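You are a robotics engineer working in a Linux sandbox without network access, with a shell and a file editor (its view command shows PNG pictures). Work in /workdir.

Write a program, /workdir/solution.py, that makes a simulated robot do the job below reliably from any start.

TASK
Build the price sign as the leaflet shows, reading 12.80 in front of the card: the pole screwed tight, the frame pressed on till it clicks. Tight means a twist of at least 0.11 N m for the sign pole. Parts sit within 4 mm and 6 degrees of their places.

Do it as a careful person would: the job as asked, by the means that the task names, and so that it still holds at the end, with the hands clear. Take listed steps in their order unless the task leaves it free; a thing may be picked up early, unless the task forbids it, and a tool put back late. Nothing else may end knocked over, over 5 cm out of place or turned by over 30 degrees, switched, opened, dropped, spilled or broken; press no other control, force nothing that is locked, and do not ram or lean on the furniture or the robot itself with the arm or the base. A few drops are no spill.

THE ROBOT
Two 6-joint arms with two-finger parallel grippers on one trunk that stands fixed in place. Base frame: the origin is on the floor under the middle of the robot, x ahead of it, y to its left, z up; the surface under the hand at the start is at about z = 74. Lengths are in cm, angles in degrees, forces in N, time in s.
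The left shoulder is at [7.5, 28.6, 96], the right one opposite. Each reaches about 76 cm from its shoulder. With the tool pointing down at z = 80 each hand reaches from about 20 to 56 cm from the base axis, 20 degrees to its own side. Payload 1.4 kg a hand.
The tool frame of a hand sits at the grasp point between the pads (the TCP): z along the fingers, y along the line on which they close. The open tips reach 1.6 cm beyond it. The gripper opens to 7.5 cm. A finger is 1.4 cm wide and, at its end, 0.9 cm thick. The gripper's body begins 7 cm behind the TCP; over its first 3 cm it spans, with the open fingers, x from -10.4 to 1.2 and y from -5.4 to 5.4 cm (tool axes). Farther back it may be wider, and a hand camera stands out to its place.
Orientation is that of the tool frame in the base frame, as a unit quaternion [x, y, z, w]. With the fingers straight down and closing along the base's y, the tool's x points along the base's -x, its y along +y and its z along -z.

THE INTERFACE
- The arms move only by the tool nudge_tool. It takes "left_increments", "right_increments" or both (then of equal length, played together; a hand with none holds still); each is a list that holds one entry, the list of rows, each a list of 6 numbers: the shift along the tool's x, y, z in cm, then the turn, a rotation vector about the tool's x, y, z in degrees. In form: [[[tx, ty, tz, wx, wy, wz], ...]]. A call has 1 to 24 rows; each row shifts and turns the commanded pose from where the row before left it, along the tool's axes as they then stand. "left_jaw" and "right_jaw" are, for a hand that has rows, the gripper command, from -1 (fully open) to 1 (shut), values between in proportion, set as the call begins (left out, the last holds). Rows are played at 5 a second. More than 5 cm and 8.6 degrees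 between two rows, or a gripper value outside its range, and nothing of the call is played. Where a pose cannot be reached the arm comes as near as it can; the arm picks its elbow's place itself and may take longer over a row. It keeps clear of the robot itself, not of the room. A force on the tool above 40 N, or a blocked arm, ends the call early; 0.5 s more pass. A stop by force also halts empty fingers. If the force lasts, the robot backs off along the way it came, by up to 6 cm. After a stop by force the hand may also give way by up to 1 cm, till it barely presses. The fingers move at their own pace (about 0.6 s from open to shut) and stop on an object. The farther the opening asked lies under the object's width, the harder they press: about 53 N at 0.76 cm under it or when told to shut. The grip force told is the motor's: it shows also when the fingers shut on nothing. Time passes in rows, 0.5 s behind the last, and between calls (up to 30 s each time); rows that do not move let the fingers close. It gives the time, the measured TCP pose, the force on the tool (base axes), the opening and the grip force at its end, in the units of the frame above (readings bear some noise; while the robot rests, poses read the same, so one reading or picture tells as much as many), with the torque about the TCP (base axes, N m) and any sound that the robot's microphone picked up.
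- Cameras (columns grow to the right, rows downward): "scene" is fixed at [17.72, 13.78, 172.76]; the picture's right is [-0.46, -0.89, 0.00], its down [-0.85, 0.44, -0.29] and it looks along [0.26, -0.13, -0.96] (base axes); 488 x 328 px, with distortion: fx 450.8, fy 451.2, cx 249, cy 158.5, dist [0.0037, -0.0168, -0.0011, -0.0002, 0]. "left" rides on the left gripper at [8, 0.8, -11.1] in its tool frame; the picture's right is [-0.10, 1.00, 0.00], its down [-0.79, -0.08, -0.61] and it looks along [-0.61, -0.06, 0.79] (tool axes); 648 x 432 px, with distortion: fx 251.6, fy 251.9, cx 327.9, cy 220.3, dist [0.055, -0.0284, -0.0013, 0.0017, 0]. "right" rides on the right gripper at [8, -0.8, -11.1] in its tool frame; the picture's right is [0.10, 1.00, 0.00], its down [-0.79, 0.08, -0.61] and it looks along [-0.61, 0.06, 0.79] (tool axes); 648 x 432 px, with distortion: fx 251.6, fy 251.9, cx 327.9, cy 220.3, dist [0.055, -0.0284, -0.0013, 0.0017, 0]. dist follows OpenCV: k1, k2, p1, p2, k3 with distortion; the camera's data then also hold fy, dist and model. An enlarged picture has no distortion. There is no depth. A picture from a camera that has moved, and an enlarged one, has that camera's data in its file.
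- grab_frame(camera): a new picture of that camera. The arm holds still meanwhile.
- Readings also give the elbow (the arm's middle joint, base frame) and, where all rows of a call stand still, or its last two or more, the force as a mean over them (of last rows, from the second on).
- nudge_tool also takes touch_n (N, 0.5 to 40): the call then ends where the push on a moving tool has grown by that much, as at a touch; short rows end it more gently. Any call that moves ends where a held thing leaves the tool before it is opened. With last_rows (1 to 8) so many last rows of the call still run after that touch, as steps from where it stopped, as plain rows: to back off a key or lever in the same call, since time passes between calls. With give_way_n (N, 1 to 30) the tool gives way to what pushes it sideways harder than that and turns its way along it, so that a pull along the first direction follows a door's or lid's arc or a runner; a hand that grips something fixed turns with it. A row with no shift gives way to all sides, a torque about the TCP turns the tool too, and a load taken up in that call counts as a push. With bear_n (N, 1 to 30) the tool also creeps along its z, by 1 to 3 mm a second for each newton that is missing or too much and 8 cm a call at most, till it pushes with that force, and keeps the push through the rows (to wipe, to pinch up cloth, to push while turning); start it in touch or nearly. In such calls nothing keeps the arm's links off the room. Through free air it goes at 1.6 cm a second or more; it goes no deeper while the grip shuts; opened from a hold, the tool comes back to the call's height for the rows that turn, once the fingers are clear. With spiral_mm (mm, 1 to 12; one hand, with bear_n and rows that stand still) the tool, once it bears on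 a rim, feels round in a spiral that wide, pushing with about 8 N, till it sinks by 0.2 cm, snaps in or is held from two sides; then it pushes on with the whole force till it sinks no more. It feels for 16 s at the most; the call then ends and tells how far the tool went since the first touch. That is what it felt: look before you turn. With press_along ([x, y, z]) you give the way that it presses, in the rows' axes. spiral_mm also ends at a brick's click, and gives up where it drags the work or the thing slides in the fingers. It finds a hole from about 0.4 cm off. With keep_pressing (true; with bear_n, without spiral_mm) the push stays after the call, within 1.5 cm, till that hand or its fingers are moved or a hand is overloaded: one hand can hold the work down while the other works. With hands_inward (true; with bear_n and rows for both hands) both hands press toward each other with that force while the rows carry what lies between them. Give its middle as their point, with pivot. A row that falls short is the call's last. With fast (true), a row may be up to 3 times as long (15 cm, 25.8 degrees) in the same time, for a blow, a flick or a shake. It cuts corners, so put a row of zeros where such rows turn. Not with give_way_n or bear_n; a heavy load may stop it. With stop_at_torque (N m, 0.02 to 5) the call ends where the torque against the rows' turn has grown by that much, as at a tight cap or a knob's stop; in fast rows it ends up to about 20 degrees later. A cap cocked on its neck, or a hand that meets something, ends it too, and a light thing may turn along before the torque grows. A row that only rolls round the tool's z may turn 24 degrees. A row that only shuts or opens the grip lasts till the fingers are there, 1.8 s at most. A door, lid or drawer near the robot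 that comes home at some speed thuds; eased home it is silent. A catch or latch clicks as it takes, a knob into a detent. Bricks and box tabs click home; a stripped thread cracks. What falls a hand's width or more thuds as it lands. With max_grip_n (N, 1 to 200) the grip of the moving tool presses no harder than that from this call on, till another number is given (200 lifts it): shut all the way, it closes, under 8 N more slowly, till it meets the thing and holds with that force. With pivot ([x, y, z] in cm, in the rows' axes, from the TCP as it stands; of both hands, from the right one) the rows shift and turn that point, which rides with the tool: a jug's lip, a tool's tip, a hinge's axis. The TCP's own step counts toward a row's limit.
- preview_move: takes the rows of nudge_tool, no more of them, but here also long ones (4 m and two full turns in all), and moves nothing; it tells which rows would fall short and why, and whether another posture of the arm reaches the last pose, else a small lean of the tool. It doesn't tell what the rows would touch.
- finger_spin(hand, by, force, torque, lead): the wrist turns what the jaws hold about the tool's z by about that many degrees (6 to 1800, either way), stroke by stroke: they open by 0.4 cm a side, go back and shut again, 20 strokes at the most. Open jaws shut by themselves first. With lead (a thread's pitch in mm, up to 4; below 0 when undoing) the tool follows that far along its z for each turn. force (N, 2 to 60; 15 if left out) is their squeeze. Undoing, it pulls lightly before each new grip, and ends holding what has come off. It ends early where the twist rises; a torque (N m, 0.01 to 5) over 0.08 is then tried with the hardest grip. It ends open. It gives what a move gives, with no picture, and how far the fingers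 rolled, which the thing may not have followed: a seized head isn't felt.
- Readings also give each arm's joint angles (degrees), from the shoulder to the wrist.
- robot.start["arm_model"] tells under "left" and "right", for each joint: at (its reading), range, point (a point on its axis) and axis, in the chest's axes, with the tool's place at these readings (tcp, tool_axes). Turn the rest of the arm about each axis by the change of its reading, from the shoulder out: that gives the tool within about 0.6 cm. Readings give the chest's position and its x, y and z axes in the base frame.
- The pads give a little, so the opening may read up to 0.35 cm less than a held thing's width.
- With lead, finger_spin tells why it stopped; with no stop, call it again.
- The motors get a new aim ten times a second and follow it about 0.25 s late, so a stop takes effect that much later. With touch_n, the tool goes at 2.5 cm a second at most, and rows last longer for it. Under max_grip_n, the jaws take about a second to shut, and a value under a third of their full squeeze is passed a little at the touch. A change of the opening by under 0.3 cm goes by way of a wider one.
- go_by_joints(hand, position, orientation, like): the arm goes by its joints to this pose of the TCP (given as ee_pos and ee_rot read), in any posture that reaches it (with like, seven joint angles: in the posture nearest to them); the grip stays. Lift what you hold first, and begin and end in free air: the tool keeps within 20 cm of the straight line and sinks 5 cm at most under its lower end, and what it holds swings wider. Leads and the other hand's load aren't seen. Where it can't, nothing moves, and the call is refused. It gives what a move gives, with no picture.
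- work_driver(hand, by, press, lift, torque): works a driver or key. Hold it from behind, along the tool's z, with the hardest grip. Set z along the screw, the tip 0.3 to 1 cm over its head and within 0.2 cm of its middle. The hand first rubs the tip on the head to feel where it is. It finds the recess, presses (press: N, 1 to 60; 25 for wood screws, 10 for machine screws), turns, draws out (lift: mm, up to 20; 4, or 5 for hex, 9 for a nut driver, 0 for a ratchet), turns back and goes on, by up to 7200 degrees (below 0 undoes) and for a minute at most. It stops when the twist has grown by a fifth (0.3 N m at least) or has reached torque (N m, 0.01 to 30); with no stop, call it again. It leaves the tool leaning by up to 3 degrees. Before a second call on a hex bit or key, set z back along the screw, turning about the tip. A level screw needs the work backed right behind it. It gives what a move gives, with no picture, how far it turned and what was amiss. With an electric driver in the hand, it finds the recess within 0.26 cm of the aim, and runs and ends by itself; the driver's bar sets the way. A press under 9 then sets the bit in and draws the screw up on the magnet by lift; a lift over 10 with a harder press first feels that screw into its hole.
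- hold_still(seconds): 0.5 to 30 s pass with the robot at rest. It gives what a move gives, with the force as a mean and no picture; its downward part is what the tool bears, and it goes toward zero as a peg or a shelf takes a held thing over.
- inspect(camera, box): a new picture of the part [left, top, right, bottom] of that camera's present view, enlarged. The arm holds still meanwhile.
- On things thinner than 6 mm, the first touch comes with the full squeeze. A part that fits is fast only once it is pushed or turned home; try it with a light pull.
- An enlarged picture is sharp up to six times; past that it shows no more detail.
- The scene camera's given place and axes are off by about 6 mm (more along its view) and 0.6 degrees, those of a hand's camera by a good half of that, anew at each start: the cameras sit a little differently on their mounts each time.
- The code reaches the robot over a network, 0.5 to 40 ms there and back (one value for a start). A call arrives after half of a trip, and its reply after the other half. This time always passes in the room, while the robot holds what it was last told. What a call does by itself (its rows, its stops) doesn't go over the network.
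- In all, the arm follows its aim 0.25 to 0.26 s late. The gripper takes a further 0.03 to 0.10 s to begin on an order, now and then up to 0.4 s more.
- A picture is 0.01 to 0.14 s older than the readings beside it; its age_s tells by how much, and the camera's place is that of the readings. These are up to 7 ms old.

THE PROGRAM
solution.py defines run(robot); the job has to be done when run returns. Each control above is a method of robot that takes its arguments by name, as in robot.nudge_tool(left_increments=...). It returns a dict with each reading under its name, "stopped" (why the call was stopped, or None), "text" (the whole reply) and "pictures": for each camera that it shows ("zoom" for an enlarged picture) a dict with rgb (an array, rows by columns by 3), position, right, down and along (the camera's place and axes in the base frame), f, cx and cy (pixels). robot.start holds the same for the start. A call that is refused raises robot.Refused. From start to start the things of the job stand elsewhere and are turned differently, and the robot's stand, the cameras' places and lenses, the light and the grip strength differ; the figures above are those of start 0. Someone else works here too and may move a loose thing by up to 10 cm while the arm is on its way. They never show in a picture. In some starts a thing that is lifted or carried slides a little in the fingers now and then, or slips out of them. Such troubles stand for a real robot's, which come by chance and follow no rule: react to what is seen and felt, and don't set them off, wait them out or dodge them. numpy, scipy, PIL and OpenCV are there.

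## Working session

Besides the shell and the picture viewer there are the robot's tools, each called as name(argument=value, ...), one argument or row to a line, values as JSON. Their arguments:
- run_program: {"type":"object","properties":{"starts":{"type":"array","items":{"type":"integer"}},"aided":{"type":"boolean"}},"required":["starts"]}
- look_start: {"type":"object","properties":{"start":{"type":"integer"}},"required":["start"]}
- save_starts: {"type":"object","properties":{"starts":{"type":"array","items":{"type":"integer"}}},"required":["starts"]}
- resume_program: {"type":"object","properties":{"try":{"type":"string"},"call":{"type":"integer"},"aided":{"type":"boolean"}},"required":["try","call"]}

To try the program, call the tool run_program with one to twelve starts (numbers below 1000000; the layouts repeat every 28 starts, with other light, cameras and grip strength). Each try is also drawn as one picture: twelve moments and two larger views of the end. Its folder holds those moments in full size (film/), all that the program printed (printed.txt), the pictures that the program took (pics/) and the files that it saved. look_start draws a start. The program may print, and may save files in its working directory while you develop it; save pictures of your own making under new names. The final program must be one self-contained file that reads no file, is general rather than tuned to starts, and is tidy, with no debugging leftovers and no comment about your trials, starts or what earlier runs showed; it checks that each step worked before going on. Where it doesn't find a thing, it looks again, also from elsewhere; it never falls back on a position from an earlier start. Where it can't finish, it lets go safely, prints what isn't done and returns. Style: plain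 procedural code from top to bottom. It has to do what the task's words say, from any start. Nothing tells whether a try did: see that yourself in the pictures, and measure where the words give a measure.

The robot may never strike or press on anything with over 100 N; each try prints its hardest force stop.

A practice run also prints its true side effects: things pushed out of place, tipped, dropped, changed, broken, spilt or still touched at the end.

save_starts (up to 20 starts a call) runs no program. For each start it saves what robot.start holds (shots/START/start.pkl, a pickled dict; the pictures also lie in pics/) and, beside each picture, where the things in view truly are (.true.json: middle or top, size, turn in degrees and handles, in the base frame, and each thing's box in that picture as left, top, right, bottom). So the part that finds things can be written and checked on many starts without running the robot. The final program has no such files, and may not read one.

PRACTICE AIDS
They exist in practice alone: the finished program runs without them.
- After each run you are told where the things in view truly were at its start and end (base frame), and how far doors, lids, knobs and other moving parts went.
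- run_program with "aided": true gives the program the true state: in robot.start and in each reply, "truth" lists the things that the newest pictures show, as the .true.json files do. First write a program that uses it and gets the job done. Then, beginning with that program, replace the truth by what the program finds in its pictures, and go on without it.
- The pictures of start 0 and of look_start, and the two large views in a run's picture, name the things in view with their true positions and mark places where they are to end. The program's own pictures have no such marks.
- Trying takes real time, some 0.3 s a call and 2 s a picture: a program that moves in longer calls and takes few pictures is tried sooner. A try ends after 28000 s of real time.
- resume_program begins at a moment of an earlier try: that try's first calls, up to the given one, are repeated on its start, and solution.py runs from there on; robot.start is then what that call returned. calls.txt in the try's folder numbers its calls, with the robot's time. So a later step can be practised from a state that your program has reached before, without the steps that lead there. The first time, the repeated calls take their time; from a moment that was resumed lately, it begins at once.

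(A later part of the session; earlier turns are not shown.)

```bash
cd /workdir; cat src/h_find.py
```

```text
# ---------------------------------------------------------------- finding things

ON_TABLE = (0.9, 0.9, 0.03, 0.1, 0.1, 4.5)
GRID = np.stack(np.meshgrid(np.arange(2, 84, 0.5), np.arange(-64, 64, 0.5), indexing="ij"), -1)


def colours(view):
    """Maps of wood, of the red and yellow print, and of dark grey, in steps of about 1."""
    def above(values, low, high):
        return np.clip((values - low) / (high - low), 0, 1)

    r, g, b = np.moveaxis(view["tones"], 2, 0)
    warm, green = r - b, g - (r + b) / 2
    warm -= np.median(warm[np.abs(warm) < 0.3])
    printed = above(warm, 0.3, 0.5) * above(np.abs(green - 0.05), 0.1, 0.2)
    wood = above(warm, 0.2, 0.38) * (1 - printed)
    return {"wood": wood, "print": printed, "dark": -(r + g + b) / 3 / 0.45 - wood - printed}


def rim_pairs(length, width, z, reach):
    """For each side of a rectangle, pairs of points just inside and just outside."""
    x, y = max(length / 2 - reach, 0), max(width / 2 - reach, 0)
    return [side for s in (-1, 1) for side in (
        [((t, s * y, z), (t, s * (width / 2 + reach), z)) for t in np.linspace(-x, x, int(length / 2))],
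        [((s * x, t, z), (s * (length / 2 + reach), t, z)) for t in np.linspace(-y, y, int(width / 2))])]


def likely_places(w, view, colour, sides, yaws, near, radius):
    """The places (x, y, yaw) near a point where the pairs' first points have that colour more than the second."""
    back = inv(where(w, view["camera"]))
    image = cv2.GaussianBlur(colours(view)[colour], (0, 0), view["f"] / 200)
    hands = bodies_in(w, view, HAND_PARTS)[:len(HAND_PARTS)]
    layers = {}
    for z in np.unique(np.vstack(sides)[..., 2].round(2)):
        points = apply(back, np.dstack([GRID, np.full(GRID.shape[:2], TABLE + z)]))
        shows = in_picture(view, points)
        shows[shows] = unhidden(points[shows], hands)
        layers[z] = np.where(shows, pixels_at(image, project(view, points)), np.nan)
    grid = GRID[28:-28, 28:-28]
    shares = np.zeros((len(yaws), len(sides)) + grid.shape[:2], np.float32)
    for k, n in np.ndindex(shares.shape[:2]):
        for pair in apply(spin(z=yaws[k]), sides[n]):
            inside, outside = (layers[z][i:i + grid.shape[0], j:j + grid.shape[1]] for (i, j), z in
                               zip(np.rint(2 * pair[:, :2]).astype(int) + 28, pair[:, 2].round(2)))
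            shares[k, n] += np.nan_to_num(np.clip(inside - outside, -0.5, 1)) / len(sides[n])
    scores = gaussian_filter(0.7 * shares.mean(1) + 0.3 * shares.min(1), (0, 1, 1))
    scores *= np.linalg.norm(grid - near[:2], axis=2) < radius
    places, least = [], max(0.4, scores.max() - 0.15)
    while scores.max() > least and len(places) < 3:
        k, i, j = np.unravel_index(scores.argmax(), scores.shape)
        places.append((*grid[i, j], yaws[k]))
        say('coarse', colour, places[-1][0], places[-1][1], yaws[k], '%.2f' % scores.max())
        scores[:, max(i - 8, 0):i + 9, max(j - 8, 0):j + 9] = 0
    return places


def frame_postures(x, y, yaw):
    """The frame with its bar at that place: upright or on either side, and either way round."""
    return [stand(x, y, TABLE + height, yaw + flip) @ spin(x=roll) @ shift(z=-3.5)
            for height, roll in ((4.1, 0), (1.7, 90), (1.7, -90)) for flip in (0, 180)]


def guesses(w, view, name, near, radius):
    """Poses worth trying for a thing, from the picture's colours."""
    yaws = np.arange(-180, 0, 7.5)
    if name == "frame":
        places = likely_places(w, view, "dark", rim_pairs(17.6, 3, 3, 1.7), yaws, near, radius)
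        return [T for place in places for T in frame_postures(*place)]
    if name == "foot":
        colour, yaws = "dark", [-90]
        sides = [[apply(spin(z=a + b), [(4.8, 0, 1), (7.4, 0, 1)]) for b in range(0, 90, 15)] for a in range(0, 360, 90)]
    elif name == "easel":
        colour = "print"
        sides = [[((s * 7, 0, z), (s * 10, 0, z)) for z in (4, 6, 8, 10)] for s in (-1, 1)]
        sides += [[((x, 0, z), (x, 0, beyond)) for x in np.linspace(-7, 7, 8)] for z, beyond in ((10, 15), (4, 0))]
    else:
        length, width, height = BOARD if name == "board" else RACK
        colour, sides = "wood", rim_pairs(length, width, height / 2, 1.3)
    return [stand(x, y, TABLE, yaw + flip) for x, y, yaw in likely_places(w, view, colour, sides, yaws, near, radius)
            for flip in ((0, 180) if name == "board" else (0,))]


def set_down(w, name, T):
    """Enters a thing at a guessed pose, with the parts that are still in it."""
    if name == "foot":
        add_node(w, name, None, T, ON_TABLE[:5] + (0,), foot_shape())
    elif name == "frame":
        spread = (0.9, 0.9, 0.6, 1, 1, 4.5) if T[2, 2] > 0.7 else (0.9, 0.9, 0.4, 5, 3, 4.5)
        add_node(w, name, None, T, spread, frame_shape(), stand(*apply(T, 3.5 * EZ), yaw_of(T)))
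    else:
        add_node(w, name, None, T, ON_TABLE, block_shape({"board": BOARD, "rack": RACK, "easel": EASEL}[name]))
    parts = {"board": [("pole", shift(0, -5, BOARD[2]), (0.1, 0.1, 0.05, 1, 1, 0), pole_shape())],
             "easel": [("card", shift(0, 0, 0.5), (0.06, 0.06, 0.03, 1.5, 0.3, 0.5), block_shape(CARD))],
             "rack": [(f"tile {k}", shift(x, y, 0.5), (0.06, 0.06, 0.03, 2, 0.7, 1), block_shape(TILE))
                      for k, (x, y) in enumerate(SLOTS)]}
    for part, U, spread, shape in parts.get(name, []):
        if part not in w["nodes"] or w["nodes"][part]["parent"] == name:
            add_node(w, part, name, U, spread, shape)


def family_match(w, name, matches):
    """How well a thing and the parts in it match."""
    mean = np.mean([share for other, share in matches.items() if name in lineage(w, other)] or [0])
    return (matches.get(name, mean) + mean) / 2


def discover(w, view, name, poses, least=0.6):
    """Tries these poses for a thing. Of those where it shows and matches, takes the one that explains most edges."""
    best = (0, None)
    for T in poses:
        trial = copy_of(w)
        set_down(trial, name, T)
        share = family_match(trial, name, _observe(trial, view, with_parts(trial, name), 0))
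        bodies = bodies_in(trial, view, [name] + HAND_PARTS)
        shape, U = bodies[0]
        rim = apply(U, shown_edges(shape, inv(U)[:3, 3])[:, :3])
        showing = np.mean(in_picture(view, rim) & unhidden(rim, bodies[1:1 + len(HAND_PARTS)]))
        worth = (share - 0.45) * edges_in_view(view, bodies, 0)["weight"].sum()
        say('try', name, '%.2f %.0f' % (share, worth), 'show %.2f' % showing, where(trial, name)[:3, 3], '%.0f' % yaw_of(where(trial, name)), where(trial, name)[:3, 2])
        if share > least and showing > 0.7 and worth > best[0]:
            best = (worth, trial)
    if best[1]:
        w.update(best[1])
    return bool(best[1])


def outline(w, name):
    return apply(where(w, name), w["nodes"][name]["shape"]["edges"][:, :3])


def around(point, radius):
    return point + radius * np.vstack([np.eye(3), -np.eye(3)])


def with_parts(w, name):
    return [other for other in things(w) if name in lineage(w, other)]


def middle_of(w, name):
    return apply(where(w, name), 3.5 * EZ)


def take_in(w, view):
    """Fits all things to a picture. What shows but doesn't match well may have been turned or moved, and is
    sought again in the same picture. Gives each thing's match."""
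    before = copy_of(w)
    matches = observe(w, view, things(w))
    for name in sorted(matches, key=matches.get):
        parent, share, doubting = w["nodes"][name]["parent"], matches.get(name, 1), copy_of(before)
        if (name, parent) == ("frame", "pole") and share < 0.68:
            loosen(doubting, name, (0, 0, 0.3, 0, 0, 7))
        elif parent is None and share < 0.6:
            loosen(doubting, name, (0.5, 0.5, 0, 0, 0, 0 if name == "foot" else 3), shift(*where(w, name)[:3, 3]))
        else:
            continue
        if edges_in_view(view, bodies_in(w, view, [name]), 0)["weight"].sum() < 12:
            continue
        trial = copy_of(doubting)
        again = _observe(trial, view, things(trial))
        say('REFIT', name, '%.2f %.2f' % (share, again.get(name, 0)), between(where(w, name), where(trial, name)))
        if again.get(name, 0) > max(0.62, share + 0.09):
            w.update(trial)
            before, matches = doubting, again
        elif parent is None and name != "frame" and share < 0.5 and view["f"] < 300:
            trial = copy_of(before)
            if discover(trial, view, name, guesses(w, view, name, middle_of(w, name), 12), 0.68):
                say('MOVED', name, between(where(w, name), where(trial, name)))
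                w.update(trial)
                before, matches = copy_of(w), observe(w, view, things(w))
    return matches


def look(w, hand, points=None):
    """Takes in a hand's view, enlarged round these points."""
    return take_in(w, take_view(w, hand, points))


def bearing(w, hand, point):
    way = point[:2] - where(w, hand + " base")[:2, 3]
    return float(np.degrees(np.arctan2(way[1], way[0])))


def vantage(w, hand, point, aside=0.0, distance=22):
    """Takes the hand to where its camera sees that point well, from a heading so many degrees aside."""
    chain, solids, balls = true_chain(w, hand), obstacles(w), hand_balls(7.5) + (0, 0, 0, 1.7)

    def cost(choice):
        T = pointing(point, *choice) @ shift(z=-distance)
        return (strain(chain, T, solids, balls) + max(0, 27 - T[0, 3])
                + abs(choice[1] - 8) / 50 + abs(choice[0] - heading - aside) / 50)

    heading = bearing(w, hand, point)
    choices = [(heading + share * aside, lean) for share in (1, 0.5, 0) for lean in (-20, -10, 0, 10, 20, 30, 40, 50)]
    travel(w, hand, pointing(point, *min(choices, key=cost)) @ shift(z=-distance), 7.5)
    view = take_view(w, hand)
    return view, take_in(w, view)


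def stand_by(w, hand):
    """Takes the hand well aside, to where its camera watches the sign."""
    side = 1 if hand == "left" else -1
    foot = where(w, "foot")[:3, 3] if "foot" in w["nodes"] else np.array([40.0, 0, TABLE])
    T = pointing((31, foot[1] + 33 * side, 99), -22 * side, 42)
    if norm(between(where(w, hand), T)) > 4:
        travel(w, hand, T, None if held_by(w, hand) else 7.5)


def examine_frame(w, hand):
    """Settles where the frame is along its bar, whose pockets repeat, and which way round it is."""
    for distance, shifts in ((17, (0, -3.9, 3.9)), (13, (0,))):
        view = vantage(w, hand, middle_of(w, "frame"), 0, distance)[0]
        if len(shifts) == 1:
            view = take_view(w, hand, outline(w, "frame"))
        T = where(w, "frame")
        discover(w, view, "frame", [U for x in shifts for U in frame_postures(*apply(T, (x, 0, 3.5))[:2], yaw_of(T))], 0.45)


def search(w, hand, name, near, radius):
    """Looks for a thing round a point, from one place after another. What it finds must also match from elsewhere."""
    last = [where(w, name)] if name in w["nodes"] and name != "frame" else []
    for x, y, aside in ((0, 0, 0), (-8, 0, -30), (8, 0, 30), (0, 10, -30), (0, -10, 30), (0, 0, 60), (0, 0, -60)):
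        w["nodes"].get(name, {})["lost"] = True
        view = vantage(w, hand, np.array([near[0] + x, near[1] + y, TABLE]), aside)[0]
        if not discover(w, view, name, last + guesses(w, view, name, near, radius)):
            continue
        if name == "frame":
            examine_frame(w, hand)
        matches = vantage(w, hand, np.r_[middle_of(w, name)[:2], TABLE], aside - 40 if aside > 0 else aside + 40, 19)[1]
        if family_match(w, name, matches) > 0.6:
            return True
    w["nodes"].get(name, {})["lost"] = True
    return False


GLYPHS = """
......... ......... ......... .........
...###... ..+++++.. ..+++++.. ..####+..
.+####... .+++++++. .++..+++. .+#+++#+.
.++.##... .++...++. .++...++. .##...##.
....##... ......++. .++...#+. .##...##.
....##... .....+#+. ..##+##.. +##...##.
....##... ....##+.. .+##+##+. +##...##.
....##... ..+##+... .##...##. .##...##.
....##... ..##+.... +##...##+ .##...##.
...+##... .##+..... +##...##. .##+.+#+.
.#######+ +######+. .##++##+. .+#####..
.+++++++. .++##+++. ..+++++.. ...+++...
......... ......... ......... .........
"""


def read_tiles(w):
    """Which tile bears each of the digits 1, 2, 8 and 0, or None."""
    rows = [row.split() for row in GLYPHS.strip().splitlines()]
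    glyphs = [cv2.resize(np.float32([[".+#".index(c) for c in row[k]] for row in rows]), None, fx=3, fy=3)
              for k in range(4)]
    x, z = np.meshgrid(np.linspace(-1.6, 1.6, 33), np.linspace(6.2, 1.4, 49))
    face, likeness = np.dstack([x, np.full(x.shape, -TILE[1] / 2), z]), np.zeros((4, len(SLOTS)))
    for front, aside in ((4, 0), (5.5, 0), (4, -25), (4, 25)):
        travel(w, "right", where(w, "rack") @ pointing((0, -front, 21), 90 + aside, 10), 7.5)
        look(w, "right")
        view = take_view(w, "right", outline(w, "rack"))
        observe(w, view, things(w))
        for k in range(len(SLOTS)):
            tones = pixels_at(view["tones"], project(view, apply(relative(w, f"tile {k}", view["camera"])[0], face)))
            likeness[:, k] = np.maximum(likeness[:, k], [
                cv2.matchTemplate(tones[..., 0] - tones[..., 1], glyph, cv2.TM_CCOEFF_NORMED).max() for glyph in glyphs])
        say('digits', likeness.argmax(1), likeness.max(1))
        if likeness.max(1).min() > 0.85:
            return [f"tile {k}" for k in likeness.argmax(1)]
    return None


def survey(w):
    """Finds all the things of the job."""
    for hand in HANDS:
        tips = apply(where(w, hand), [(0, -4.6, 0), (0, 4.6, 0), (0, 0, 1.5), (0, 0, -3)])
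        observe(w, take_view(w, hand, tips), fingers(hand))
    stand_by(w, "right")
    if not search(w, "left", "foot", np.array([41.0, 6.0]), 30):
        return False
    foot = where(w, "foot")[:2, 3]
    if not (search(w, "left", "frame", foot + (6, 20), 19) and search(w, "left", "board", foot + (-2, 21), 18)):
        return False
    stand_by(w, "left")
    w["nodes"]["foot"]["lost"] = True
    view, other = vantage(w, "right", where(w, "foot")[:3, 3] - 6 * EY)[0], copy_of(w)
    if discover(other, view, "foot", guesses(w, view, "foot", where(w, "foot")[:2, 3], 12)):
        insist(w, "foot", "right camera", relative(other, "foot", "right camera")[0], (0.4, 0.4, 0.4, 2, 2, 90))
    w["nodes"]["foot"]["lost"] = False
    observe(w, view, ["foot"])
    if not (search(w, "right", "rack", foot + (-4, -21), 18) and search(w, "right", "easel", foot + (9, -22), 18)):
        return False
    w["tiles"] = read_tiles(w)
    return w["tiles"] is not None
```

```bash
cd /workdir; cat src/a_geom.py src/b_model.py src/c_fit.py src/d_arm.py
```

```text
import cv2
import numpy as np
from scipy.ndimage import gaussian_filter, gaussian_filter1d
from scipy.spatial import ConvexHull
from scipy.spatial.transform import Rotation

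EX, EY, EZ = np.eye(3)


# ---------------------------------------------------------------- poses (4 x 4, cm and degrees)

def pose(position=(0, 0, 0), rotation=np.eye(3)):
    T = np.eye(4)
    T[:3, :3] = rotation
    T[:3, 3] = position
    return T


def turn(vector):
    return Rotation.from_rotvec(np.radians(vector)).as_matrix()


def turn_of(matrix):
    return np.degrees(Rotation.from_matrix(matrix).as_rotvec())


def shift(x=0.0, y=0.0, z=0.0):
    return pose((x, y, z))


def spin(x=0.0, y=0.0, z=0.0):
    return pose(rotation=turn((x, y, z)))


def stand(x, y, z, yaw=0.0):
    return pose((x, y, z), turn((0, 0, yaw)))


def inv(T):
    return pose(-T[:3, :3].T @ T[:3, 3], T[:3, :3].T)


def nudged(T, six):
    """T shifted and turned along its own axes."""
    return T @ pose(six[:3], turn(six[3:6]))


def moved(T, six):
    """T shifted and turned about its origin along the outer axes."""
    return pose(T[:3, 3] + six[:3], turn(six[3:6]) @ T[:3, :3])


def between(A, B):
    """The six numbers for which moved(A, six) is B."""
    return np.r_[B[:3, 3] - A[:3, 3], turn_of(B[:3, :3] @ A[:3, :3].T)]


def apply(T, points):
    return np.asarray(points, float) @ T[:3, :3].T + T[:3, 3]


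def norm(v):
    return float(np.linalg.norm(v))


def wrap(angle):
    return (angle + 180.0) % 360.0 - 180.0


def yaw_of(T):
    return float(np.degrees(np.arctan2(T[1, 0], T[0, 0])))


def angle_between(a, b):
    return float(np.degrees(np.arctan2(norm(np.cross(a, b)), np.dot(a, b))))


# ---------------------------------------------------------------- shapes
# A shape holds edge samples (point, direction, the normals of the two faces that meet there, which
# side is lighter when both faces or one face show), upright cylinders, and convex solids that hide things.

def new_shape():
    return {"edges": np.zeros((0, 14)), "tubes": [], "solids": []}


def add_edge(shape, a, b, n1, n2, both=0, alone=0, step=0.25, margin=0.08):
    a, b = np.array(a, float), np.array(b, float)
    length = norm(b - a)
    count = max(2, int(round(length / step)))
    along = (b - a) / length
    at = np.linspace(margin, length - margin, 2 * count + 1)[1::2]
    rest = np.tile(np.r_[along, n1, n2, both, alone], (count, 1))
    shape["edges"] = np.vstack([shape["edges"], np.c_[a + at[:, None] * along, rest]])


def add_box(shape, low, high, tone=0, step=0.25, floor=True):
    ends = np.array([low, high], float)
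    axes = np.eye(3)
    for k in range(3):
        i, j = [(2, 1), (2, 0), (0, 1)][k]
        for si in (0, 1):
            for sj in (0, 1):
                if not floor and i == 2 and si == 0:
                    continue
                a = ends[0].copy()
                a[i], a[j] = ends[si, i], ends[sj, j]
                b = a.copy()
                b[k] = ends[1, k]
                add_edge(shape, a, b, axes[i] * (2 * si - 1), axes[j] * (2 * sj - 1), 0, -tone, step)
    shape["solids"].append((np.vstack([axes, -axes]), np.r_[ends[1], -ends[0]]))


def add_opening(shape, x, y, z, length, width, step=0.25):
    for s in (-1, 1):
        add_edge(shape, (x - length / 2, y + s * width / 2, z), (x + length / 2, y + s * width / 2, z),
                 EZ, -s * EY, -1, -1, step)
        add_edge(shape, (x + s * length / 2, y - width / 2, z), (x + s * length / 2, y + width / 2, z),
                 EZ, -s * EX, -1, -1, step / 2)


def add_ring(shape, radius, z, up, both=0, alone=0, step=0.25):
    t = np.linspace(0, 2 * np.pi, max(16, int(2 * np.pi * radius / step)), endpoint=False)
    out = np.c_[np.cos(t), np.sin(t), 0 * t]
    rest = np.tile([both, alone], (len(t), 1))
    ring = np.c_[out * radius + z * EZ, np.cross(EZ, out), np.tile(up * EZ, (len(t), 1)), out, rest]
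    shape["edges"] = np.vstack([shape["edges"], ring])


def add_cylinder(shape, radius, z0, z1, tone=0, step=0.25, top=True, floor=True):
    if top:
        add_ring(shape, radius, z1, 1, 0, -tone, step)
    if floor:
        add_ring(shape, radius, z0, -1, 0, -tone, step)
    shape["tubes"].append((radius, z0, z1, -tone, step))
    t = np.linspace(0, 2 * np.pi, 24, endpoint=False)
    sides = np.c_[np.cos(t), np.sin(t), 0 * t]
    shape["solids"].append((np.vstack([sides, EZ, -EZ]), np.r_[np.full(24, radius * 0.99), z1, -z0]))


def hull_solid(points):
    planes = np.unique(np.round(ConvexHull(points).equations, 6), axis=0)
    return planes[:, :3], -planes[:, 3]


def hidden(points, eye, solid, slack=0.03):
    """Which of the points the convex solid hides from the eye."""
    A, b = solid
    room = (b - slack) - points @ A.T
    rate = (eye - points) @ A.T
    rate[np.abs(rate) < 1e-9] = 1e-9
    t = room / rate
    enter = np.where(rate < 0, t, 0.0).max(axis=1)
    leave = np.where(rate > 0, t, 1.0).min(axis=1)
    return np.maximum(enter, 0.0) < np.minimum(leave, 1.0)


def shown_edges(shape, eye):
    """Points, directions, outward vectors, expected contrast and weights of the edges that face the eye."""
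    E = shape["edges"]
    sight = eye - E[:, :3]
    sight /= np.linalg.norm(sight, axis=1)[:, None]
    c1, c2 = (E[:, 6:9] * sight).sum(1), (E[:, 9:12] * sight).sum(1)
    both = (c1 > 0) & (c2 > 0)
    sign = np.where(both, E[:, 12], E[:, 13])
    out = np.where(E[:, 12:13] != 0, E[:, 9:12], E[:, 6:9] + E[:, 9:12])
    weight = np.where(both & (sign == 0), 0.5, 1.0)
    keep = ((c1 > 0) | (c2 > 0)) & ~(both & (sign == 0) & (np.minimum(c1, c2) < 0.08))
    rows = [np.c_[E[:, :6], out, sign, weight][keep]]
    for radius, z0, z1, alone, step in shape["tubes"]:
        far = norm(eye[:2])
        if far > radius * 1.05:
            z = np.linspace(z0, z1, 2 * max(2, int((z1 - z0) / step)) + 1)[1::2]
            for s in (-1, 1):
                t = np.arctan2(eye[1], eye[0]) + s * np.arccos(radius / far)
                side = np.array([np.cos(t), np.sin(t), 0.0])
                rest = np.tile(np.r_[EZ, side, alone, 1.0], (len(z), 1))
                rows.append(np.c_[side * radius + z[:, None] * EZ, rest])
    return np.vstack(rows)


# ---------------------------------------------------------------- fitting shapes to pictures

def make_view(picture):
    """A picture without distortion, with its camera's pose as read."""
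    rgb = np.ascontiguousarray(picture["rgb"])
    f, cx, cy = picture["f"], picture["cx"], picture["cy"]
    if picture.get("dist") is not None:
        given = np.array([[f, 0, cx], [0, picture["fy"], cy], [0, 0, 1]])
        wanted = np.array([[f, 0, cx], [0, f, cy], [0, 0, 1]])
        maps = cv2.initUndistortRectifyMap(given, np.array(picture["dist"], float), None, wanted,
                                           rgb.shape[1::-1], cv2.CV_32FC1)
        rgb = cv2.remap(rgb, *maps, cv2.INTER_LINEAR, borderMode=cv2.BORDER_REPLICATE)
    u, _, v = np.linalg.svd(np.c_[picture["right"], picture["down"], picture["along"]])
    tones = cv2.GaussianBlur(np.log(rgb.astype(np.float32) + 16), (0, 0), 0.8)
    return {"rgb": rgb, "tones": tones, "f": f, "centre": np.array([cx, cy], float),
            "size": np.array(rgb.shape[1::-1]), "read": pose(picture["position"], u @ v)}


def project(view, points):
    """Pixels of points given in the camera's frame."""
    return points[..., :2] / np.maximum(points[..., 2:], 0.5) * view["f"] + view["centre"]


def pixels_at(image, uv):
    uv = uv.astype(np.float32)
    return cv2.remap(image, uv[..., 0], uv[..., 1], cv2.INTER_LINEAR, borderMode=cv2.BORDER_REPLICATE)


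def unhidden(points, bodies, own=None):
    """Which points (camera frame) no body hides. A body is a shape and its pose in the camera's frame."""
    keep = np.ones(len(points), bool)
    for k, (shape, T) in enumerate(bodies):
        back = inv(T)
        local = apply(back, points)
        for solid in shape["solids"]:
            if keep.any():
                keep[keep] = ~hidden(local[keep], back[:3, 3], solid, 0.03 if k == own else -0.03)
    return keep


def in_picture(view, points):
    uv = project(view, points)
    return (points[..., 2] > 3) & (uv > 4).all(-1) & (uv < view["size"] - 5).all(-1)


def edges_in_view(view, bodies, k):
    """The edge samples of body k that show, and how far each moves across itself when the body is nudged."""
    shape, T = bodies[k]
    R = T[:3, :3]
    rows = shown_edges(shape, inv(T)[:3, 3])
    rows = rows[in_picture(view, apply(T, rows[:, :3]))]
    rows = rows[unhidden(apply(T, rows[:, :3]), bodies, k)]
    points = apply(T, rows[:, :3])
    uv = project(view, points)
    along = (project(view, points + 0.01 * rows[:, 3:6] @ R.T) - uv) * 100
    pace = np.linalg.norm(along, axis=1)
    normal = along[:, ::-1] * [1, -1] / np.maximum(pace, 1e-9)[:, None]
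    depth = points[:, 2:]
    slope = np.c_[normal, -(normal * points[:, :2] / depth).sum(1)] * view["f"] / depth @ R
    sign = rows[:, 9] * np.sign((slope * rows[:, 6:9]).sum(1))
    weight = rows[:, 10] * np.clip(pace * depth[:, 0] / view["f"], 0, 1) * np.clip(pace / 16, 0.3, 1)
    keep = weight > 0.08
    return {"points": rows[keep, :3], "uv": uv[keep], "normal": normal[keep], "sign": sign[keep],
            "weight": weight[keep], "rate": np.c_[slope, np.radians(np.cross(rows[:, :3], slope))][keep]}


def edge_profiles(view, uv, normal, sign, reach):
    """Edge strength (0 to 1) across each sample, thinned to its peaks, and the peaks' exact places."""
    s = np.arange(-reach - 2, reach + 3, dtype=float)
    line = uv[:, None, :] + s[None, :, None] * normal[:, None, :]
    along = normal[:, None, ::-1] * [1, -1]
    tones = sum(pixels_at(view["tones"], line + t * along) for t in (-2.4, -1.2, 0, 1.2, 2.4)) / 5
    slope = (tones[:, 2:] - tones[:, :-2]) / 2
    size = np.sqrt((slope ** 2).mean(2))
    size = np.where(slope.mean(2) * sign[:, None] < 0, 0.2 * size, size)
    left, mid, right = size[:, :-2], size[:, 1:-1], size[:, 2:]
    peak = (mid >= left) & (mid > right)
    place = s[2:-2] + np.where(peak, 0.5 * (left - right) / np.minimum(left - 2 * mid + right, -1e-9), 0)
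    strength = mid ** 2 / (mid ** 2 + 0.022 ** 2) * (0.7 + 0.3 * np.minimum(mid / 0.2, 1))
    return np.where(peak, strength, 0.0), place


def fit(view, bodies, spread):
    """Lays the first bodies' edges on the picture's edges. Their nudges are spread @ z, with z expected to
    be standard normal. Gives z, its covariance, and for each of them the share of its edges found."""
    count, n = len(spread) // 6, spread.shape[1]
    spread = spread.reshape(count, 6, n)
    random = np.random.default_rng(0)
    z, cov, match, amount = np.zeros(n), np.eye(n), np.zeros(count), np.zeros(count)
    far = None
    for stage in range(5):
        now = [(shape, nudged(T, spread[k] @ z) if k < count else T) for k, (shape, T) in enumerate(bodies)]
        found = [edges_in_view(view, now, k) for k in range(count)]
        K = np.concatenate([np.full(len(e["uv"]), k) for k, e in enumerate(found)])
        if len(K) < 6:
            break
        J = np.vstack([e["rate"] @ spread[k] for k, e in enumerate(found)])
        uv, normal, sign, W = (np.concatenate([e[key] for e in found]) for key in ("uv", "normal", "sign", "weight"))
        doubt = np.percentile(np.linalg.norm(J, axis=1), 85)
        far = int(np.clip(2.5 * doubt, 6, 70)) if far is None else max(4, int(far / 2.5))
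        G, S = edge_profiles(view, uv, normal, sign, far)
        best = np.argsort(-G, axis=1)[:, :max(3, far // 3)]
        g, s = np.take_along_axis(G, best, 1), np.take_along_axis(S, best, 1)
        seeds, wide = [np.zeros(n)], max(1.2, far / 9)
        if stage == 0:
            soft = np.minimum(gaussian_filter1d(G, wide, axis=1) * wide * 2.5, 1)
            soft[:, [0, -1]] = 0
            some = random.permutation(len(J))[:400]
            steps = random.normal(size=(100 * far, n)) * random.uniform(0.2, 1.2, size=(100 * far, 1))
            at = np.clip(np.rint(steps @ J[some].T + far), 0, 2 * far).astype(int)
            seeds += list(steps[np.argsort(-(soft[some, at] @ W[some]))[:7]])
        top = -np.inf
        for step in seeds:
            for sigma in np.r_[np.geomspace(1.5 * wide, 1.0, 8), 1.0, 1.0]:
                miss = s - (J @ step)[:, None]
                like = g * np.exp(-0.5 * (miss / sigma) ** 2)
                total = like.sum(1)
                trust = W * total / (total + 0.15) / sigma ** 2 * 0.25
                H = (J * trust[:, None]).T @ J + np.eye(n)
                step = step + np.linalg.solve(H, J.T @ (trust * (like * miss).sum(1) / (total + 1e-9)) - z - step)
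            hit = (g * np.exp(-0.5 * ((s - (J @ step)[:, None]) / 1.5) ** 2)).max(1)
            worth = hit @ W - (z + step) @ (z + step)
            if worth > top:
                top, chosen, hits, information = worth, step, hit, H
        z, cov = z + chosen, np.linalg.inv(information)
        amount = np.bincount(K, W, count)
        match = np.bincount(K, W * hits, count) / np.maximum(amount, 1e-6)
        if far == 4:
            break
    return z, cov, match, amount

# ---------------------------------------------------------------- the arms' geometry

JOINTS = [0, 1, 3, 4, 5, 6]


def make_chain(model, chest):
    """The six joints of an arm in the base frame."""
    axes = np.array(model["axis"], float)[JOINTS] @ chest[:3, :3].T
    u, _, v = np.linalg.svd(np.array(model["tool_axes"], float).T)
    return {"axes": axes / np.linalg.norm(axes, axis=1)[:, None],
            "points": apply(chest, np.array(model["point"])[JOINTS]),
            "at": np.array(model["at"], float)[JOINTS], "range": np.array(model["range"], float)[JOINTS],
            "tool": chest @ pose(model["tcp"], u @ v)}


def forward(chain, q):
    """The tool's pose at joint angles q, with a point on each joint's axis and each axis."""
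    turns = turn(chain["axes"] * (q - chain["at"])[:, None])
    R, t = np.eye(3), np.zeros(3)
    points, axes = np.zeros((6, 3)), np.zeros((6, 3))
    for i in range(6):
        p = chain["points"][i]
        points[i], axes[i] = R @ p + t, R @ chain["axes"][i]
        R = R @ turns[i]
        t = points[i] - R @ p
    return pose(t, R) @ chain["tool"], points, axes


def jacobian(T, points, axes):
    """Shift (cm) and turn (degrees) of the tool for each degree of each joint."""
    return np.vstack([np.radians(np.cross(axes, T[:3, 3] - points)).T, axes.T])


def solve(chain, T, q, steps=40):
    """Joint angles within range that bring the tool nearest to T, and what is left (cm and degrees)."""
    scale = np.r_[1, 1, 1, 0.3, 0.3, 0.3]
    low, high = chain["range"].T
    q = np.clip(q, low, high)
    for _ in range(steps):
        now, points, axes = forward(chain, q)
        miss = between(now, T) * scale
        if norm(miss) < 0.003:
            break
        J = jacobian(now, points, axes) * scale[:, None]
        for _ in range(3):
            step = np.linalg.solve(J.T @ J + (2e-4 + 2e-3 * min(norm(miss), 3)) * np.eye(6), J.T @ miss)
            stuck = ((q <= low) & (step < 0)) | ((q >= high) & (step > 0))
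            if not stuck.any():
                break
            J[:, stuck] = 0
        if norm(step) < 0.005:
            break
        q = np.clip(q + step * min(1, 25 / np.abs(step).max()), low, high)
    return q, norm(between(forward(chain, q)[0], T) * scale)
```

```bash
cd /workdir; cat src/e_parts.py src/f_world.py src/g_move.py
```

```text
# ---------------------------------------------------------------- the parts (X along, Y to the back, Z up)

TABLE = 74.0
FOOT_RADIUS, FOOT_TOP, BOSS_TOP, STUD_TOP = 6.0, 1.05, 2.0, 3.2
POLE_RADIUS, POLE_SHOULDER, POLE_TOP = 1.08, 9.02, 10.5
BAR_LOW, BAR_TOP, POCKET_FLOOR = 2.45, 4.5, 3.0
POCKETS, POCKET_Y, SLOT_Y = (-6.57, -2.67, 2.67, 6.57), -0.69, 0.9
TILE, CARD = (3.4, 0.6, 6.2), (16.4, 0.3, 12.0)
BOARD, RACK, EASEL = (12.0, 17.0, 1.2), (21.0, 10.4, 2.0), (18.5, 5.0, 2.5)
SLOTS = [(-7.8, -3.6), (-2.6, -3.6), (2.6, -3.6), (7.8, -3.6), (-5.2, 3.6), (0.0, 3.6), (5.2, 3.6)]


def foot_shape():
    shape = new_shape()
    add_cylinder(shape, FOOT_RADIUS, 0, FOOT_TOP, -1)
    add_cylinder(shape, 1.6, FOOT_TOP, BOSS_TOP, floor=False)
    add_cylinder(shape, 0.38, BOSS_TOP, STUD_TOP - 0.1, 0, 0.15, top=False, floor=False)
    add_ring(shape, 0.3, STUD_TOP, 1, -1, -1, 0.1)
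    return shape


def pole_shape():
    shape = new_shape()
    add_cylinder(shape, POLE_RADIUS, 0, POLE_SHOULDER, 0, 0.2)
    add_cylinder(shape, 0.5, POLE_SHOULDER, POLE_TOP - 0.1, 0, 0.15, top=False, floor=False)
    add_ring(shape, 0.5, POLE_SHOULDER, -1, 0, 0, 0.1)
    add_ring(shape, 0.37, POLE_TOP, 1, 0, 0, 0.1)
    return shape


def frame_shape():
    shape = new_shape()
    add_box(shape, (-8.8, -1.5, BAR_LOW), (8.8, 1.5, BAR_TOP), -1)
    add_box(shape, (-0.66, -0.99, BAR_TOP), (0.66, -0.4, 6.1), 0, 0.1, floor=False)
    add_cylinder(shape, 1.28, 0, BAR_LOW, top=False)
    for angle in range(0, 360, 15):
        out, along = turn((0, angle, 0))[:, [0, 2]].T
        dot = np.array([0, -1.04, 5.41]) + 0.51 * out
        add_edge(shape, dot - 0.06 * along, dot + 0.06 * along, -EY, out, -1, -1, margin=0)
    for x in POCKETS:
        add_opening(shape, x, POCKET_Y, BAR_TOP, 3.52, 0.68)
    add_opening(shape, 0, SLOT_Y, BAR_TOP, 16.56, 0.38)
    return shape


def block_shape(size, tone=0, step=0.25):
    shape = new_shape()
    add_box(shape, (-size[0] / 2, -size[1] / 2, 0), (size[0] / 2, size[1] / 2, size[2]), tone, step)
    return shape


def finger_shape(side):
    """A finger's outline as its own hand's camera sees it, from the middle of its pad."""
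    shape, mirror, toward = new_shape(), np.array([1, side, 1.0]), (0.6, 0, -0.8)
    tip, rim, heel, root = (0.66, 0, 1.52), (0.66, 0.27, 1.52), (-0.72, 0, 1.43), (-5.03, 0.16, -3.96)
    knee, back = (0.67, 0.74, -1.16), (0.69, 2.1, -4.46)
    for a, b, out, step in ((tip, rim, (0.8, 0, 0.6), 0.04), (tip, heel, -EY, 0.15), (heel, root, -EY, 0.3),
                            (rim, knee, EY, 0.15), (knee, back, EY, 0.25)):
        add_edge(shape, a * mirror, b * mirror, toward, out * mirror, 1, 1, step, 0.03)
    for corners in ([tip, rim, heel, (-0.72, 0.27, 1.43), knee, (0.67, 0, -1.16), (-2.8, 0, -1.16), (-2.8, 0.74, -1.16)],
                    [knee, (0.67, 0, -1.16), (-2.8, 0, -1.16), (-2.8, 0.74, -1.16),
                     (0.7, 0, -7), (0.7, 3.1, -7), (-7.5, 0, -7), (-7.5, 3.1, -7)]):
        normals, offsets = hull_solid(np.array(corners) * mirror)
        shape["solids"].append((normals, offsets + 0.025))
    return shape


def palm_shape():
    shape = new_shape()
    shape["solids"].append((np.vstack([np.eye(3), -np.eye(3)]), np.array([1.2, 5.8, -6.3, 10.4, 5.8, 22])))
    return shape


# ---------------------------------------------------------------- what the robot knows
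# Arm bases, joint offsets, hands, cameras and things are nodes of a tree. Each has a pose in its parent's
# frame and six error numbers. One Kalman filter over all of them calibrates the arms while it finds the things.

HANDS = ("left", "right")
HAND_PARTS = [hand + part for hand in HANDS for part in ("", " finger -1", " finger 1")]
PLAY = np.array([0.1, 0.1, 0.1, 0.2, 0.2, 0.2])
FIXED = (0, 0, 0, 0, 0, 0)


def add_node(w, name, parent, T, spread, shape=None, axes=None):
    old = w["nodes"].get(name)
    if old is None:
        w["cov"] = np.pad(w["cov"], (0, 6))
    at = old["at"] if old else slice(len(w["cov"]) - 6, len(w["cov"]))
    w["nodes"][name] = {"parent": parent, "pose": T, "at": at, "shape": shape}
    w["cov"][at, :] = w["cov"][:, at] = 0
    loosen(w, name, spread, axes)


def loosen(w, name, spread, axes=None):
    """Adds doubt along and about the node's own axes, or those of a pose in its parent's frame."""
    node = w["nodes"][name]
    root = np.diag(spread)
    if axes is not None:
        root = np.linalg.solve(twist_map(inv(axes) @ node["pose"]), root)
    w["cov"][node["at"], node["at"]] += root @ root.T


def twist_map(T):
    """Turns a nudge along T's own axes into a shift and turn about the base frame's origin."""
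    R = T[:3, :3]
    return np.block([[R, np.radians(np.cross(T[:3, 3], R.T).T)], [np.zeros((3, 3)), R]])


def traced(w, name):
    """A node's pose in the base frame, and how each error number moves it."""
    if name is None:
        return np.eye(4), np.zeros((6, len(w["cov"])))
    node = w["nodes"][name]
    T, G = traced(w, node["parent"])
    if "offsets" in node:
        tool, points, axes = forward(node["chain"], node["q"] + node["offsets"])
        T = T @ node["pose"]
        axes = axes @ T[:3, :3].T
        G[:, node["at"]] = np.c_[np.radians(np.cross(apply(T, points), axes)), axes].T
        return T @ tool, G
    T = T @ node["pose"]
    G[:, node["at"]] = twist_map(T)
    return T, G


def lineage(w, name):
    """A node and all that it rides on."""
    return [] if name is None else [name] + lineage(w, w["nodes"][name]["parent"])


def known(w):
    """All that has a shape and isn't lost."""
    return [name for name, node in w["nodes"].items()
            if node["shape"] and not any(w["nodes"][other].get("lost") for other in lineage(w, name))]


def things(w):
    return [name for name in known(w) if name not in HAND_PARTS]


def held_by(w, hand):
    return [name for name in things(w) if hand in lineage(w, name)]


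def copy_of(w):
    return dict(w, nodes={name: dict(node) for name, node in w["nodes"].items()}, cov=w["cov"].copy())


def where(w, name):
    return traced(w, name)[0]


def relative(w, name, other):
    """A node's pose in another's frame, and how each error number nudges that pose."""
    (T, G), (U, H) = traced(w, name), traced(w, other)
    return inv(U) @ T, np.linalg.solve(twist_map(T), G - H)


def attach(w, name, parent, spread=FIXED):
    """From now on the thing rides on that parent."""
    node = w["nodes"][name]
    node["pose"], rate = relative(w, name, parent)
    F = np.eye(len(w["cov"]))
    F[node["at"]] = rate
    w["cov"], node["parent"] = F @ w["cov"] @ F.T, parent
    loosen(w, name, spread)


def correct(w, change):
    for node in w["nodes"].values():
        if "offsets" in node:
            node["offsets"] = node["offsets"] + change[node["at"]]
        else:
            node["pose"] = nudged(node["pose"], change[node["at"]])


def insist(w, name, other, T, spread):
    """Takes in that a node lies at T in the other's frame, within that spread along its own axes."""
    now, rate = relative(w, name, other)
    miss = inv(now) @ T
    gain = w["cov"] @ rate.T @ np.linalg.inv(rate @ w["cov"] @ rate.T + np.diag(np.square(spread)))
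    correct(w, gain @ np.r_[miss[:3, 3], turn_of(miss[:3, :3])])
    w["cov"] = w["cov"] - gain @ rate @ w["cov"]


def read_pose(reply, hand):
    return pose(reply[hand + "_ee_pos"], Rotation.from_quat(reply[hand + "_ee_rot"]).as_matrix())


def note(w, reply):
    """Takes in a reply's readings. A hand's play changes the more, the farther its joints have gone."""
    w["heard"] += str(reply.get("heard", ""))
    for hand in HANDS:
        joints, play = w["nodes"][hand + " joints"], w["nodes"][hand]
        q = solve(joints["chain"], read_pose(reply, hand), np.array(reply[hand + "_joint angles"])[JOINTS])[0]
        kept = np.exp(-np.abs(q - joints["q"]).max() / 50)
        joints["q"] = q
        play["pose"] = nudged(np.eye(4), kept * between(np.eye(4), play["pose"]))
        w["cov"][play["at"], :] *= kept
        w["cov"][:, play["at"]] *= kept
        loosen(w, hand, PLAY * np.sqrt(1 - kept ** 2))
        w["gap"][hand] = reply[hand + "_finger_gap"]
        for side in (-1, 1):
            w["nodes"][f"{hand} finger {side}"]["pose"] = shift(y=side * w["gap"][hand] / 2)
    return reply


def rest(w, hand):
    """The arm's command is where the arm is, as at the start and after a stop."""
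    joints = w["nodes"][hand + " joints"]
    w["arms"][hand] = {"aim": forward(joints["chain"], joints["q"])[0], "goal": joints["q"],
                       "slack": np.zeros(6), "push": np.zeros(3)}


def new_world(robot):
    start = robot.start
    w = {"robot": robot, "nodes": {}, "cov": np.zeros((0, 0)), "gap": {}, "lens": {}, "arms": {}, "heard": "",
         "failed": [], "stirred": False}
    chest = pose(start["chest position"], np.array(start["chest axes"], float).T)
    for hand in HANDS:
        chain = make_chain(start["arm_model"][hand], chest)
        root = shift(*chain["points"][0])
        add_node(w, hand + " base", None, root, (1.2, 1.2, 1.2, 0.8, 0.8, 0.8))
        add_node(w, hand + " joints", hand + " base", inv(root), (1.8, 1.8, 1.8, 1.8, 1.8, 1.8))
        w["nodes"][hand + " joints"].update(chain=chain, q=chain["at"], offsets=np.zeros(6))
        add_node(w, hand, hand + " joints", np.eye(4), PLAY, palm_shape())
        w["lens"][hand] = make_view(start["pictures"][hand])
        mount = inv(read_pose(start, hand)) @ w["lens"][hand]["read"]
        add_node(w, hand + " camera", hand, mount, (0.25, 0.25, 0.45, 0.35, 0.35, 0.35))
        for side in (-1, 1):
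            add_node(w, f"{hand} finger {side}", hand, np.eye(4), FIXED, finger_shape(side))
    w["lens"]["scene"] = make_view(start["pictures"]["scene"])
    add_node(w, "scene camera", None, w["lens"]["scene"]["read"], (0.6, 0.6, 1.2, 0.6, 0.6, 0.6))
    note(w, start)
    for hand in HANDS:
        rest(w, hand)
    return w


def fingers(hand):
    return [f"{hand} finger {side}" for side in (-1, 1)]


def take_view(w, camera, points=None, border=25):
    """With the arms at rest, a whole picture, or an enlarged one round these points."""
    if w["stirred"]:
        note(w, w["robot"].hold_still(seconds=0.5))
        w["stirred"] = False
    if points is None:
        view = make_view(w["robot"].grab_frame(camera=camera)["pictures"][camera])
    else:
        lens = w["lens"][camera]
        uv = np.clip(project(lens, apply(inv(where(w, camera + " camera")), points)), 0, lens["size"])
        middle, size = (uv.max(0) + uv.min(0)) / 2, uv.max(0) - uv.min(0) + border
        size = lens["size"] * np.clip((size / lens["size"]).max(), 1 / 6, 1)
        low = np.clip(middle - size / 2, 0, lens["size"] - size)
        box = [int(v) for v in np.r_[low, low + size]]
        view = make_view(w["robot"].inspect(camera=camera, box=box)["pictures"]["zoom"])
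    view["camera"] = camera + " camera"
    return view


def bodies_in(w, view, first=()):
    """All shapes with their poses in the camera's frame, the named ones first."""
    back = inv(where(w, view["camera"]))
    names = list(first) + [name for name in known(w) if name not in first]
    return [(w["nodes"][name]["shape"], back @ where(w, name)) for name in names]


def observe(w, view, names, least=0.4):
    """Fits the named things to the picture, and takes in those that match. Gives each one's match."""
    bodies = bodies_in(w, view, names)
    names = [name for k, name in enumerate(names) if edges_in_view(view, bodies, k)["weight"].sum() > 4]
    matches = {}
    while names:
        rate = np.vstack([relative(w, name, view["camera"])[1] for name in names])
        noise = np.tile([0.015, 0.015, 0.015, 0.1, 0.1, 0.1], len(names))
        spread = np.linalg.cholesky(rate @ w["cov"] @ rate.T + np.diag(noise ** 2))
        z, cov, match, _ = fit(view, bodies_in(w, view, names), spread)
        matches.update(zip(names, match))
        if match.min() >= least:
            gain = np.linalg.solve(spread, rate @ w["cov"]).T
            correct(w, gain @ z)
            w["cov"] = w["cov"] - gain @ (np.eye(len(z)) - cov) @ gain.T
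            break
        names = [name for name, share in zip(names, match) if share >= least]
    return matches


# ---------------------------------------------------------------- moving

STIFFNESS = np.array([80.0, 80, 80, 10, 10, 10])


def true_chain(w, hand):
    """The arm as calibrated so far: it turns joint readings into the hand's true pose."""
    joints = w["nodes"][hand + " joints"]
    chain, T = joints["chain"], where(w, hand + " base") @ joints["pose"]
    limits = chain["range"] + [[3, -3], [3, -3], [24, -3], [3, -3], [3, -3], [3, -3]]
    return {"axes": chain["axes"] @ T[:3, :3].T, "points": apply(T, chain["points"]), "range": limits,
            "at": chain["at"] - joints["offsets"], "tool": T @ chain["tool"] @ w["nodes"][hand]["pose"]}


def joints_for(chain, T):
    """Joint readings for a pose of the hand, and by how much they miss it."""
    out = T[:3, 3] - 15 * T[:3, 2] - chain["points"][0]
    bearing = -np.degrees(np.arctan2(out[1], out[0]))
    return solve(chain, T, np.array([bearing, 25, 85, 45, 90, 0.0]))


def play(w, hand, path, pushes=None, jaw=None, **options):
    """Leads the hand through these joint readings. The soft joints are aimed beyond them by the slack that
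    friction and sag take, and by what the pushes (N, base axes) bend them. Gives the last reply."""
    arm, chain = w["arms"][hand], w["nodes"][hand + " joints"]["chain"]
    pushes = np.zeros((len(path), 3)) if pushes is None else pushes
    aims = [arm["aim"]]
    for q, push in zip(path, pushes):
        bend = np.degrees(np.degrees(jacobian(*forward(chain, q))[:3].T @ push) / 100 / STIFFNESS)
        aims.append(forward(chain, q + arm["slack"] + bend)[0])
    rows = []
    for a, b in zip(aims, aims[1:]):
        way = between(a, b)
        count = int(max(norm(way[:3]) / 4.8, norm(way[3:]) / 8.4)) + 1
        steps = [moved(a, way * k / count) for k in range(count + 1)]
        rows += [between(np.eye(4), inv(c) @ d).tolist() for c, d in zip(steps, steps[1:])]
    if jaw is not None:
        options[hand + "_jaw"] = float(np.clip(1 - jaw / 3.75, -1, 1))
    arm.update(aim=aims[-1], goal=path[-1], push=pushes[-1])
    w["stirred"] = True
    for k in range(0, len(rows), 24):
        reply = note(w, w["robot"].nudge_tool(**{hand + "_increments": [rows[k:k + 24]]}, **options))
        if reply["stopped"]:
            rest(w, hand)
            break
    return reply


def line(w, hand, T, step=1.0, push=(0, 0, 0), jaw=None, **options):
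    """Straight to a pose, at so many cm (and four times as many degrees) a row."""
    chain, q, before = true_chain(w, hand), w["arms"][hand]["goal"], w["arms"][hand]["push"]
    now = forward(chain, q)[0]
    way, more = between(now, T), np.array(push) - before
    count = int(max(norm(way[:3]) / step, norm(way[3:]) / min(8, 4 * step), norm(more) / 3)) + 1
    shares = np.arange(1, count + 1) / count
    path = []
    for share in shares:
        q = solve(chain, moved(now, way * share), q)[0]
        path.append(q)
    return play(w, hand, path, before + shares[:, None] * more, jaw, **options)


def swing(w, hand, T, pace=1.0, jaw=None):
    """To a pose by the joints, easing in and out."""
    chain, q0 = true_chain(w, hand), w["arms"][hand]["goal"]
    q1 = joints_for(chain, T)[0]
    w["arms"][hand]["slack"] *= 0.5
    for count in range(2, 200):
        t = np.linspace(0, 1, count + 1)
        path = q0 + (q1 - q0) * (0.6 * t + 0.4 * t * t * (3 - 2 * t))[:, None]
        poses = [forward(chain, q)[0] for q in path]
        steps = np.array([between(a, b) for a, b in zip(poses, poses[1:])])
        if max(np.linalg.norm(steps[:, :3], axis=1).max() / 4, np.linalg.norm(steps[:, 3:], axis=1).max() / 8) < pace:
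            return play(w, hand, path[1:], None, jaw)


def settle(w, hand, T, within=0.08, tries=5):
    """In free air, takes up what friction and sag have left. Gives the distance that remains."""
    arm = w["arms"][hand]
    for _ in range(tries):
        miss = between(where(w, hand), T)
        if max(norm(miss[:3]), norm(miss[3:]) / 8) < within:
            break
        arm["slack"] = np.clip(arm["slack"] + arm["goal"] - w["nodes"][hand + " joints"]["q"], -3, 3)
        line(w, hand, T, 1.0, arm["push"])
    return norm(between(where(w, hand), T)[:3])


def set_jaw(w, hand, gap, **options):
    arm = w["arms"][hand]
    return play(w, hand, [arm["goal"]] * 3, [arm["push"]] * 3, gap, **options)


def pointing(position, heading=0.0, lean=0.0):
    """A hand with its fingers down, leaning so many degrees toward the heading; its camera trails."""
    return stand(*position, heading) @ spin(y=-lean) @ spin(y=180)


def hand_balls(gap):
    """Balls (middle and radius, in the tool's frame) that cover fingers, palm, wrist and camera."""
    balls = [(x, side * (gap / 2 + r - 0.2), z, r) for side in (-1, 1) for x, z, r in
             ((0, 1, 0.7), (0, -0.5, 0.7), (0, -2.3, 0.9), (-0.4, -4.6, 1.4), (-3.3, -4.4, 1.4), (-5.8, -5, 1.3),
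              (-1.4, 0, 0.7), (-3, -1.1, 0.8), (-4.6, -2.2, 0.95), (-6.2, -3.2, 1.05), (-7.8, -4.1, 1.15),
              (-9.3, -4.9, 1.2))]
    balls += [(x, y, -8.5, 1.6) for x in (-0.3, -3, -6, -8.9) for y in (-4, -1.3, 1.3, 4)]
    balls += [(-4.4, 0, -13, 4), (-4.4, 0, -19, 4), (8.7, 0, -11.9, 2.4), (5.5, 0, -12, 1.5), (2.5, 0, -12, 1.5)]
    return np.array(balls, float)


def obstacles(w, skip=()):
    """The solids of the table, the robot's beam and all things that no hand holds."""
    solids = [(np.array([EZ]), np.array([TABLE])), (np.array([EX, EZ, -EZ]), np.array([15.0, 92.5, -87.0]))]
    for name, node in w["nodes"].items():
        if node["shape"] and name not in skip and lineage(w, name)[-1] not in ("left base", "right base"):
            T = where(w, name)
            solids += [(A @ T[:3, :3].T, b + A @ T[:3, :3].T @ T[:3, 3]) for A, b in node["shape"]["solids"]]
    return solids


def clearance(solids, middles, radii):
    return min(((middles @ A.T - b).max(1) - radii).min() for A, b in solids)


def arm_clearance(solids, chain, q, balls):
    """How far the hand's balls, the wrist's outer motor and the forearm stay from the solids."""
    T, points, axes = forward(chain, q)
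    outward = np.cross(axes[5], np.cross(points[4] - points[5], axes[5]))
    arm = [points[4] + 0.6 * outward] + [points[3] + t * (points[2] - points[3]) for t in (0, 0.25, 0.5)]
    return clearance(solids, np.vstack([apply(T, balls[:, :3]), arm]), np.r_[balls[:, 3], np.full(len(arm), 4.5)])


def strain(chain, T, solids=None, balls=None):
    """0 for an easy posture, growing toward the joints' limits and near the solids, and large beyond reach."""
    q, miss = joints_for(chain, T)
    room = np.minimum(q - chain["range"][:, 0], chain["range"][:, 1] - q)
    cramped = max(0, 0.8 - arm_clearance(solids, chain, q, balls)) if solids else 0
    return 40 * miss + 4 * cramped + np.sum(np.maximum(1 - room / [10, 10, 20, 8, 10, 8], 0) ** 2)


def travel(w, hand, T, jaw=None):
    """Through free air to a pose, by way of higher ones where something is in the way."""
    chain, solids, now = true_chain(w, hand), obstacles(w), where(w, hand)
    balls = hand_balls(max(w["gap"][hand], jaw or 0))
    for name in held_by(w, hand):
        points = apply(relative(w, name, hand)[0], w["nodes"][name]["shape"]["edges"][::3, :3])
        balls = np.vstack([balls, np.c_[points, np.full(len(points), 0.1)]])
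    ends = (w["nodes"][hand + " joints"]["q"], joints_for(chain, T)[0])
    enough = min([2.0] + [arm_clearance(solids, chain, q, balls) - 0.3 for q in ends])
    best = (-np.inf, [T])
    for height in (0, 86, 89, 92, 95, 98, 101, 104):
        stops = [shift(z=height - U[2, 3]) @ U for U in (now, T) if U[2, 3] < height - 0.5] + [T]
        qs = [w["arms"][hand]["goal"]] + [joints_for(chain, U)[0] for U in stops]
        room = min(arm_clearance(solids, chain, a + (b - a) * t, balls)
                   for a, b in zip(qs, qs[1:]) for t in np.linspace(0, 1, int(np.abs(b - a).max() / 3) + 2))
        if room > best[0] + 0.1:
            best = (room, stops)
        if room >= enough:
            break
    for U in best[1]:
        swing(w, hand, U, 0.6 if held_by(w, hand) else 1.0, jaw)
    if np.abs(w["nodes"][hand + " joints"]["q"] - w["arms"][hand]["goal"]).max() > 3.5:
        rest(w, hand)
        swing(w, hand, T, 0.5)
```

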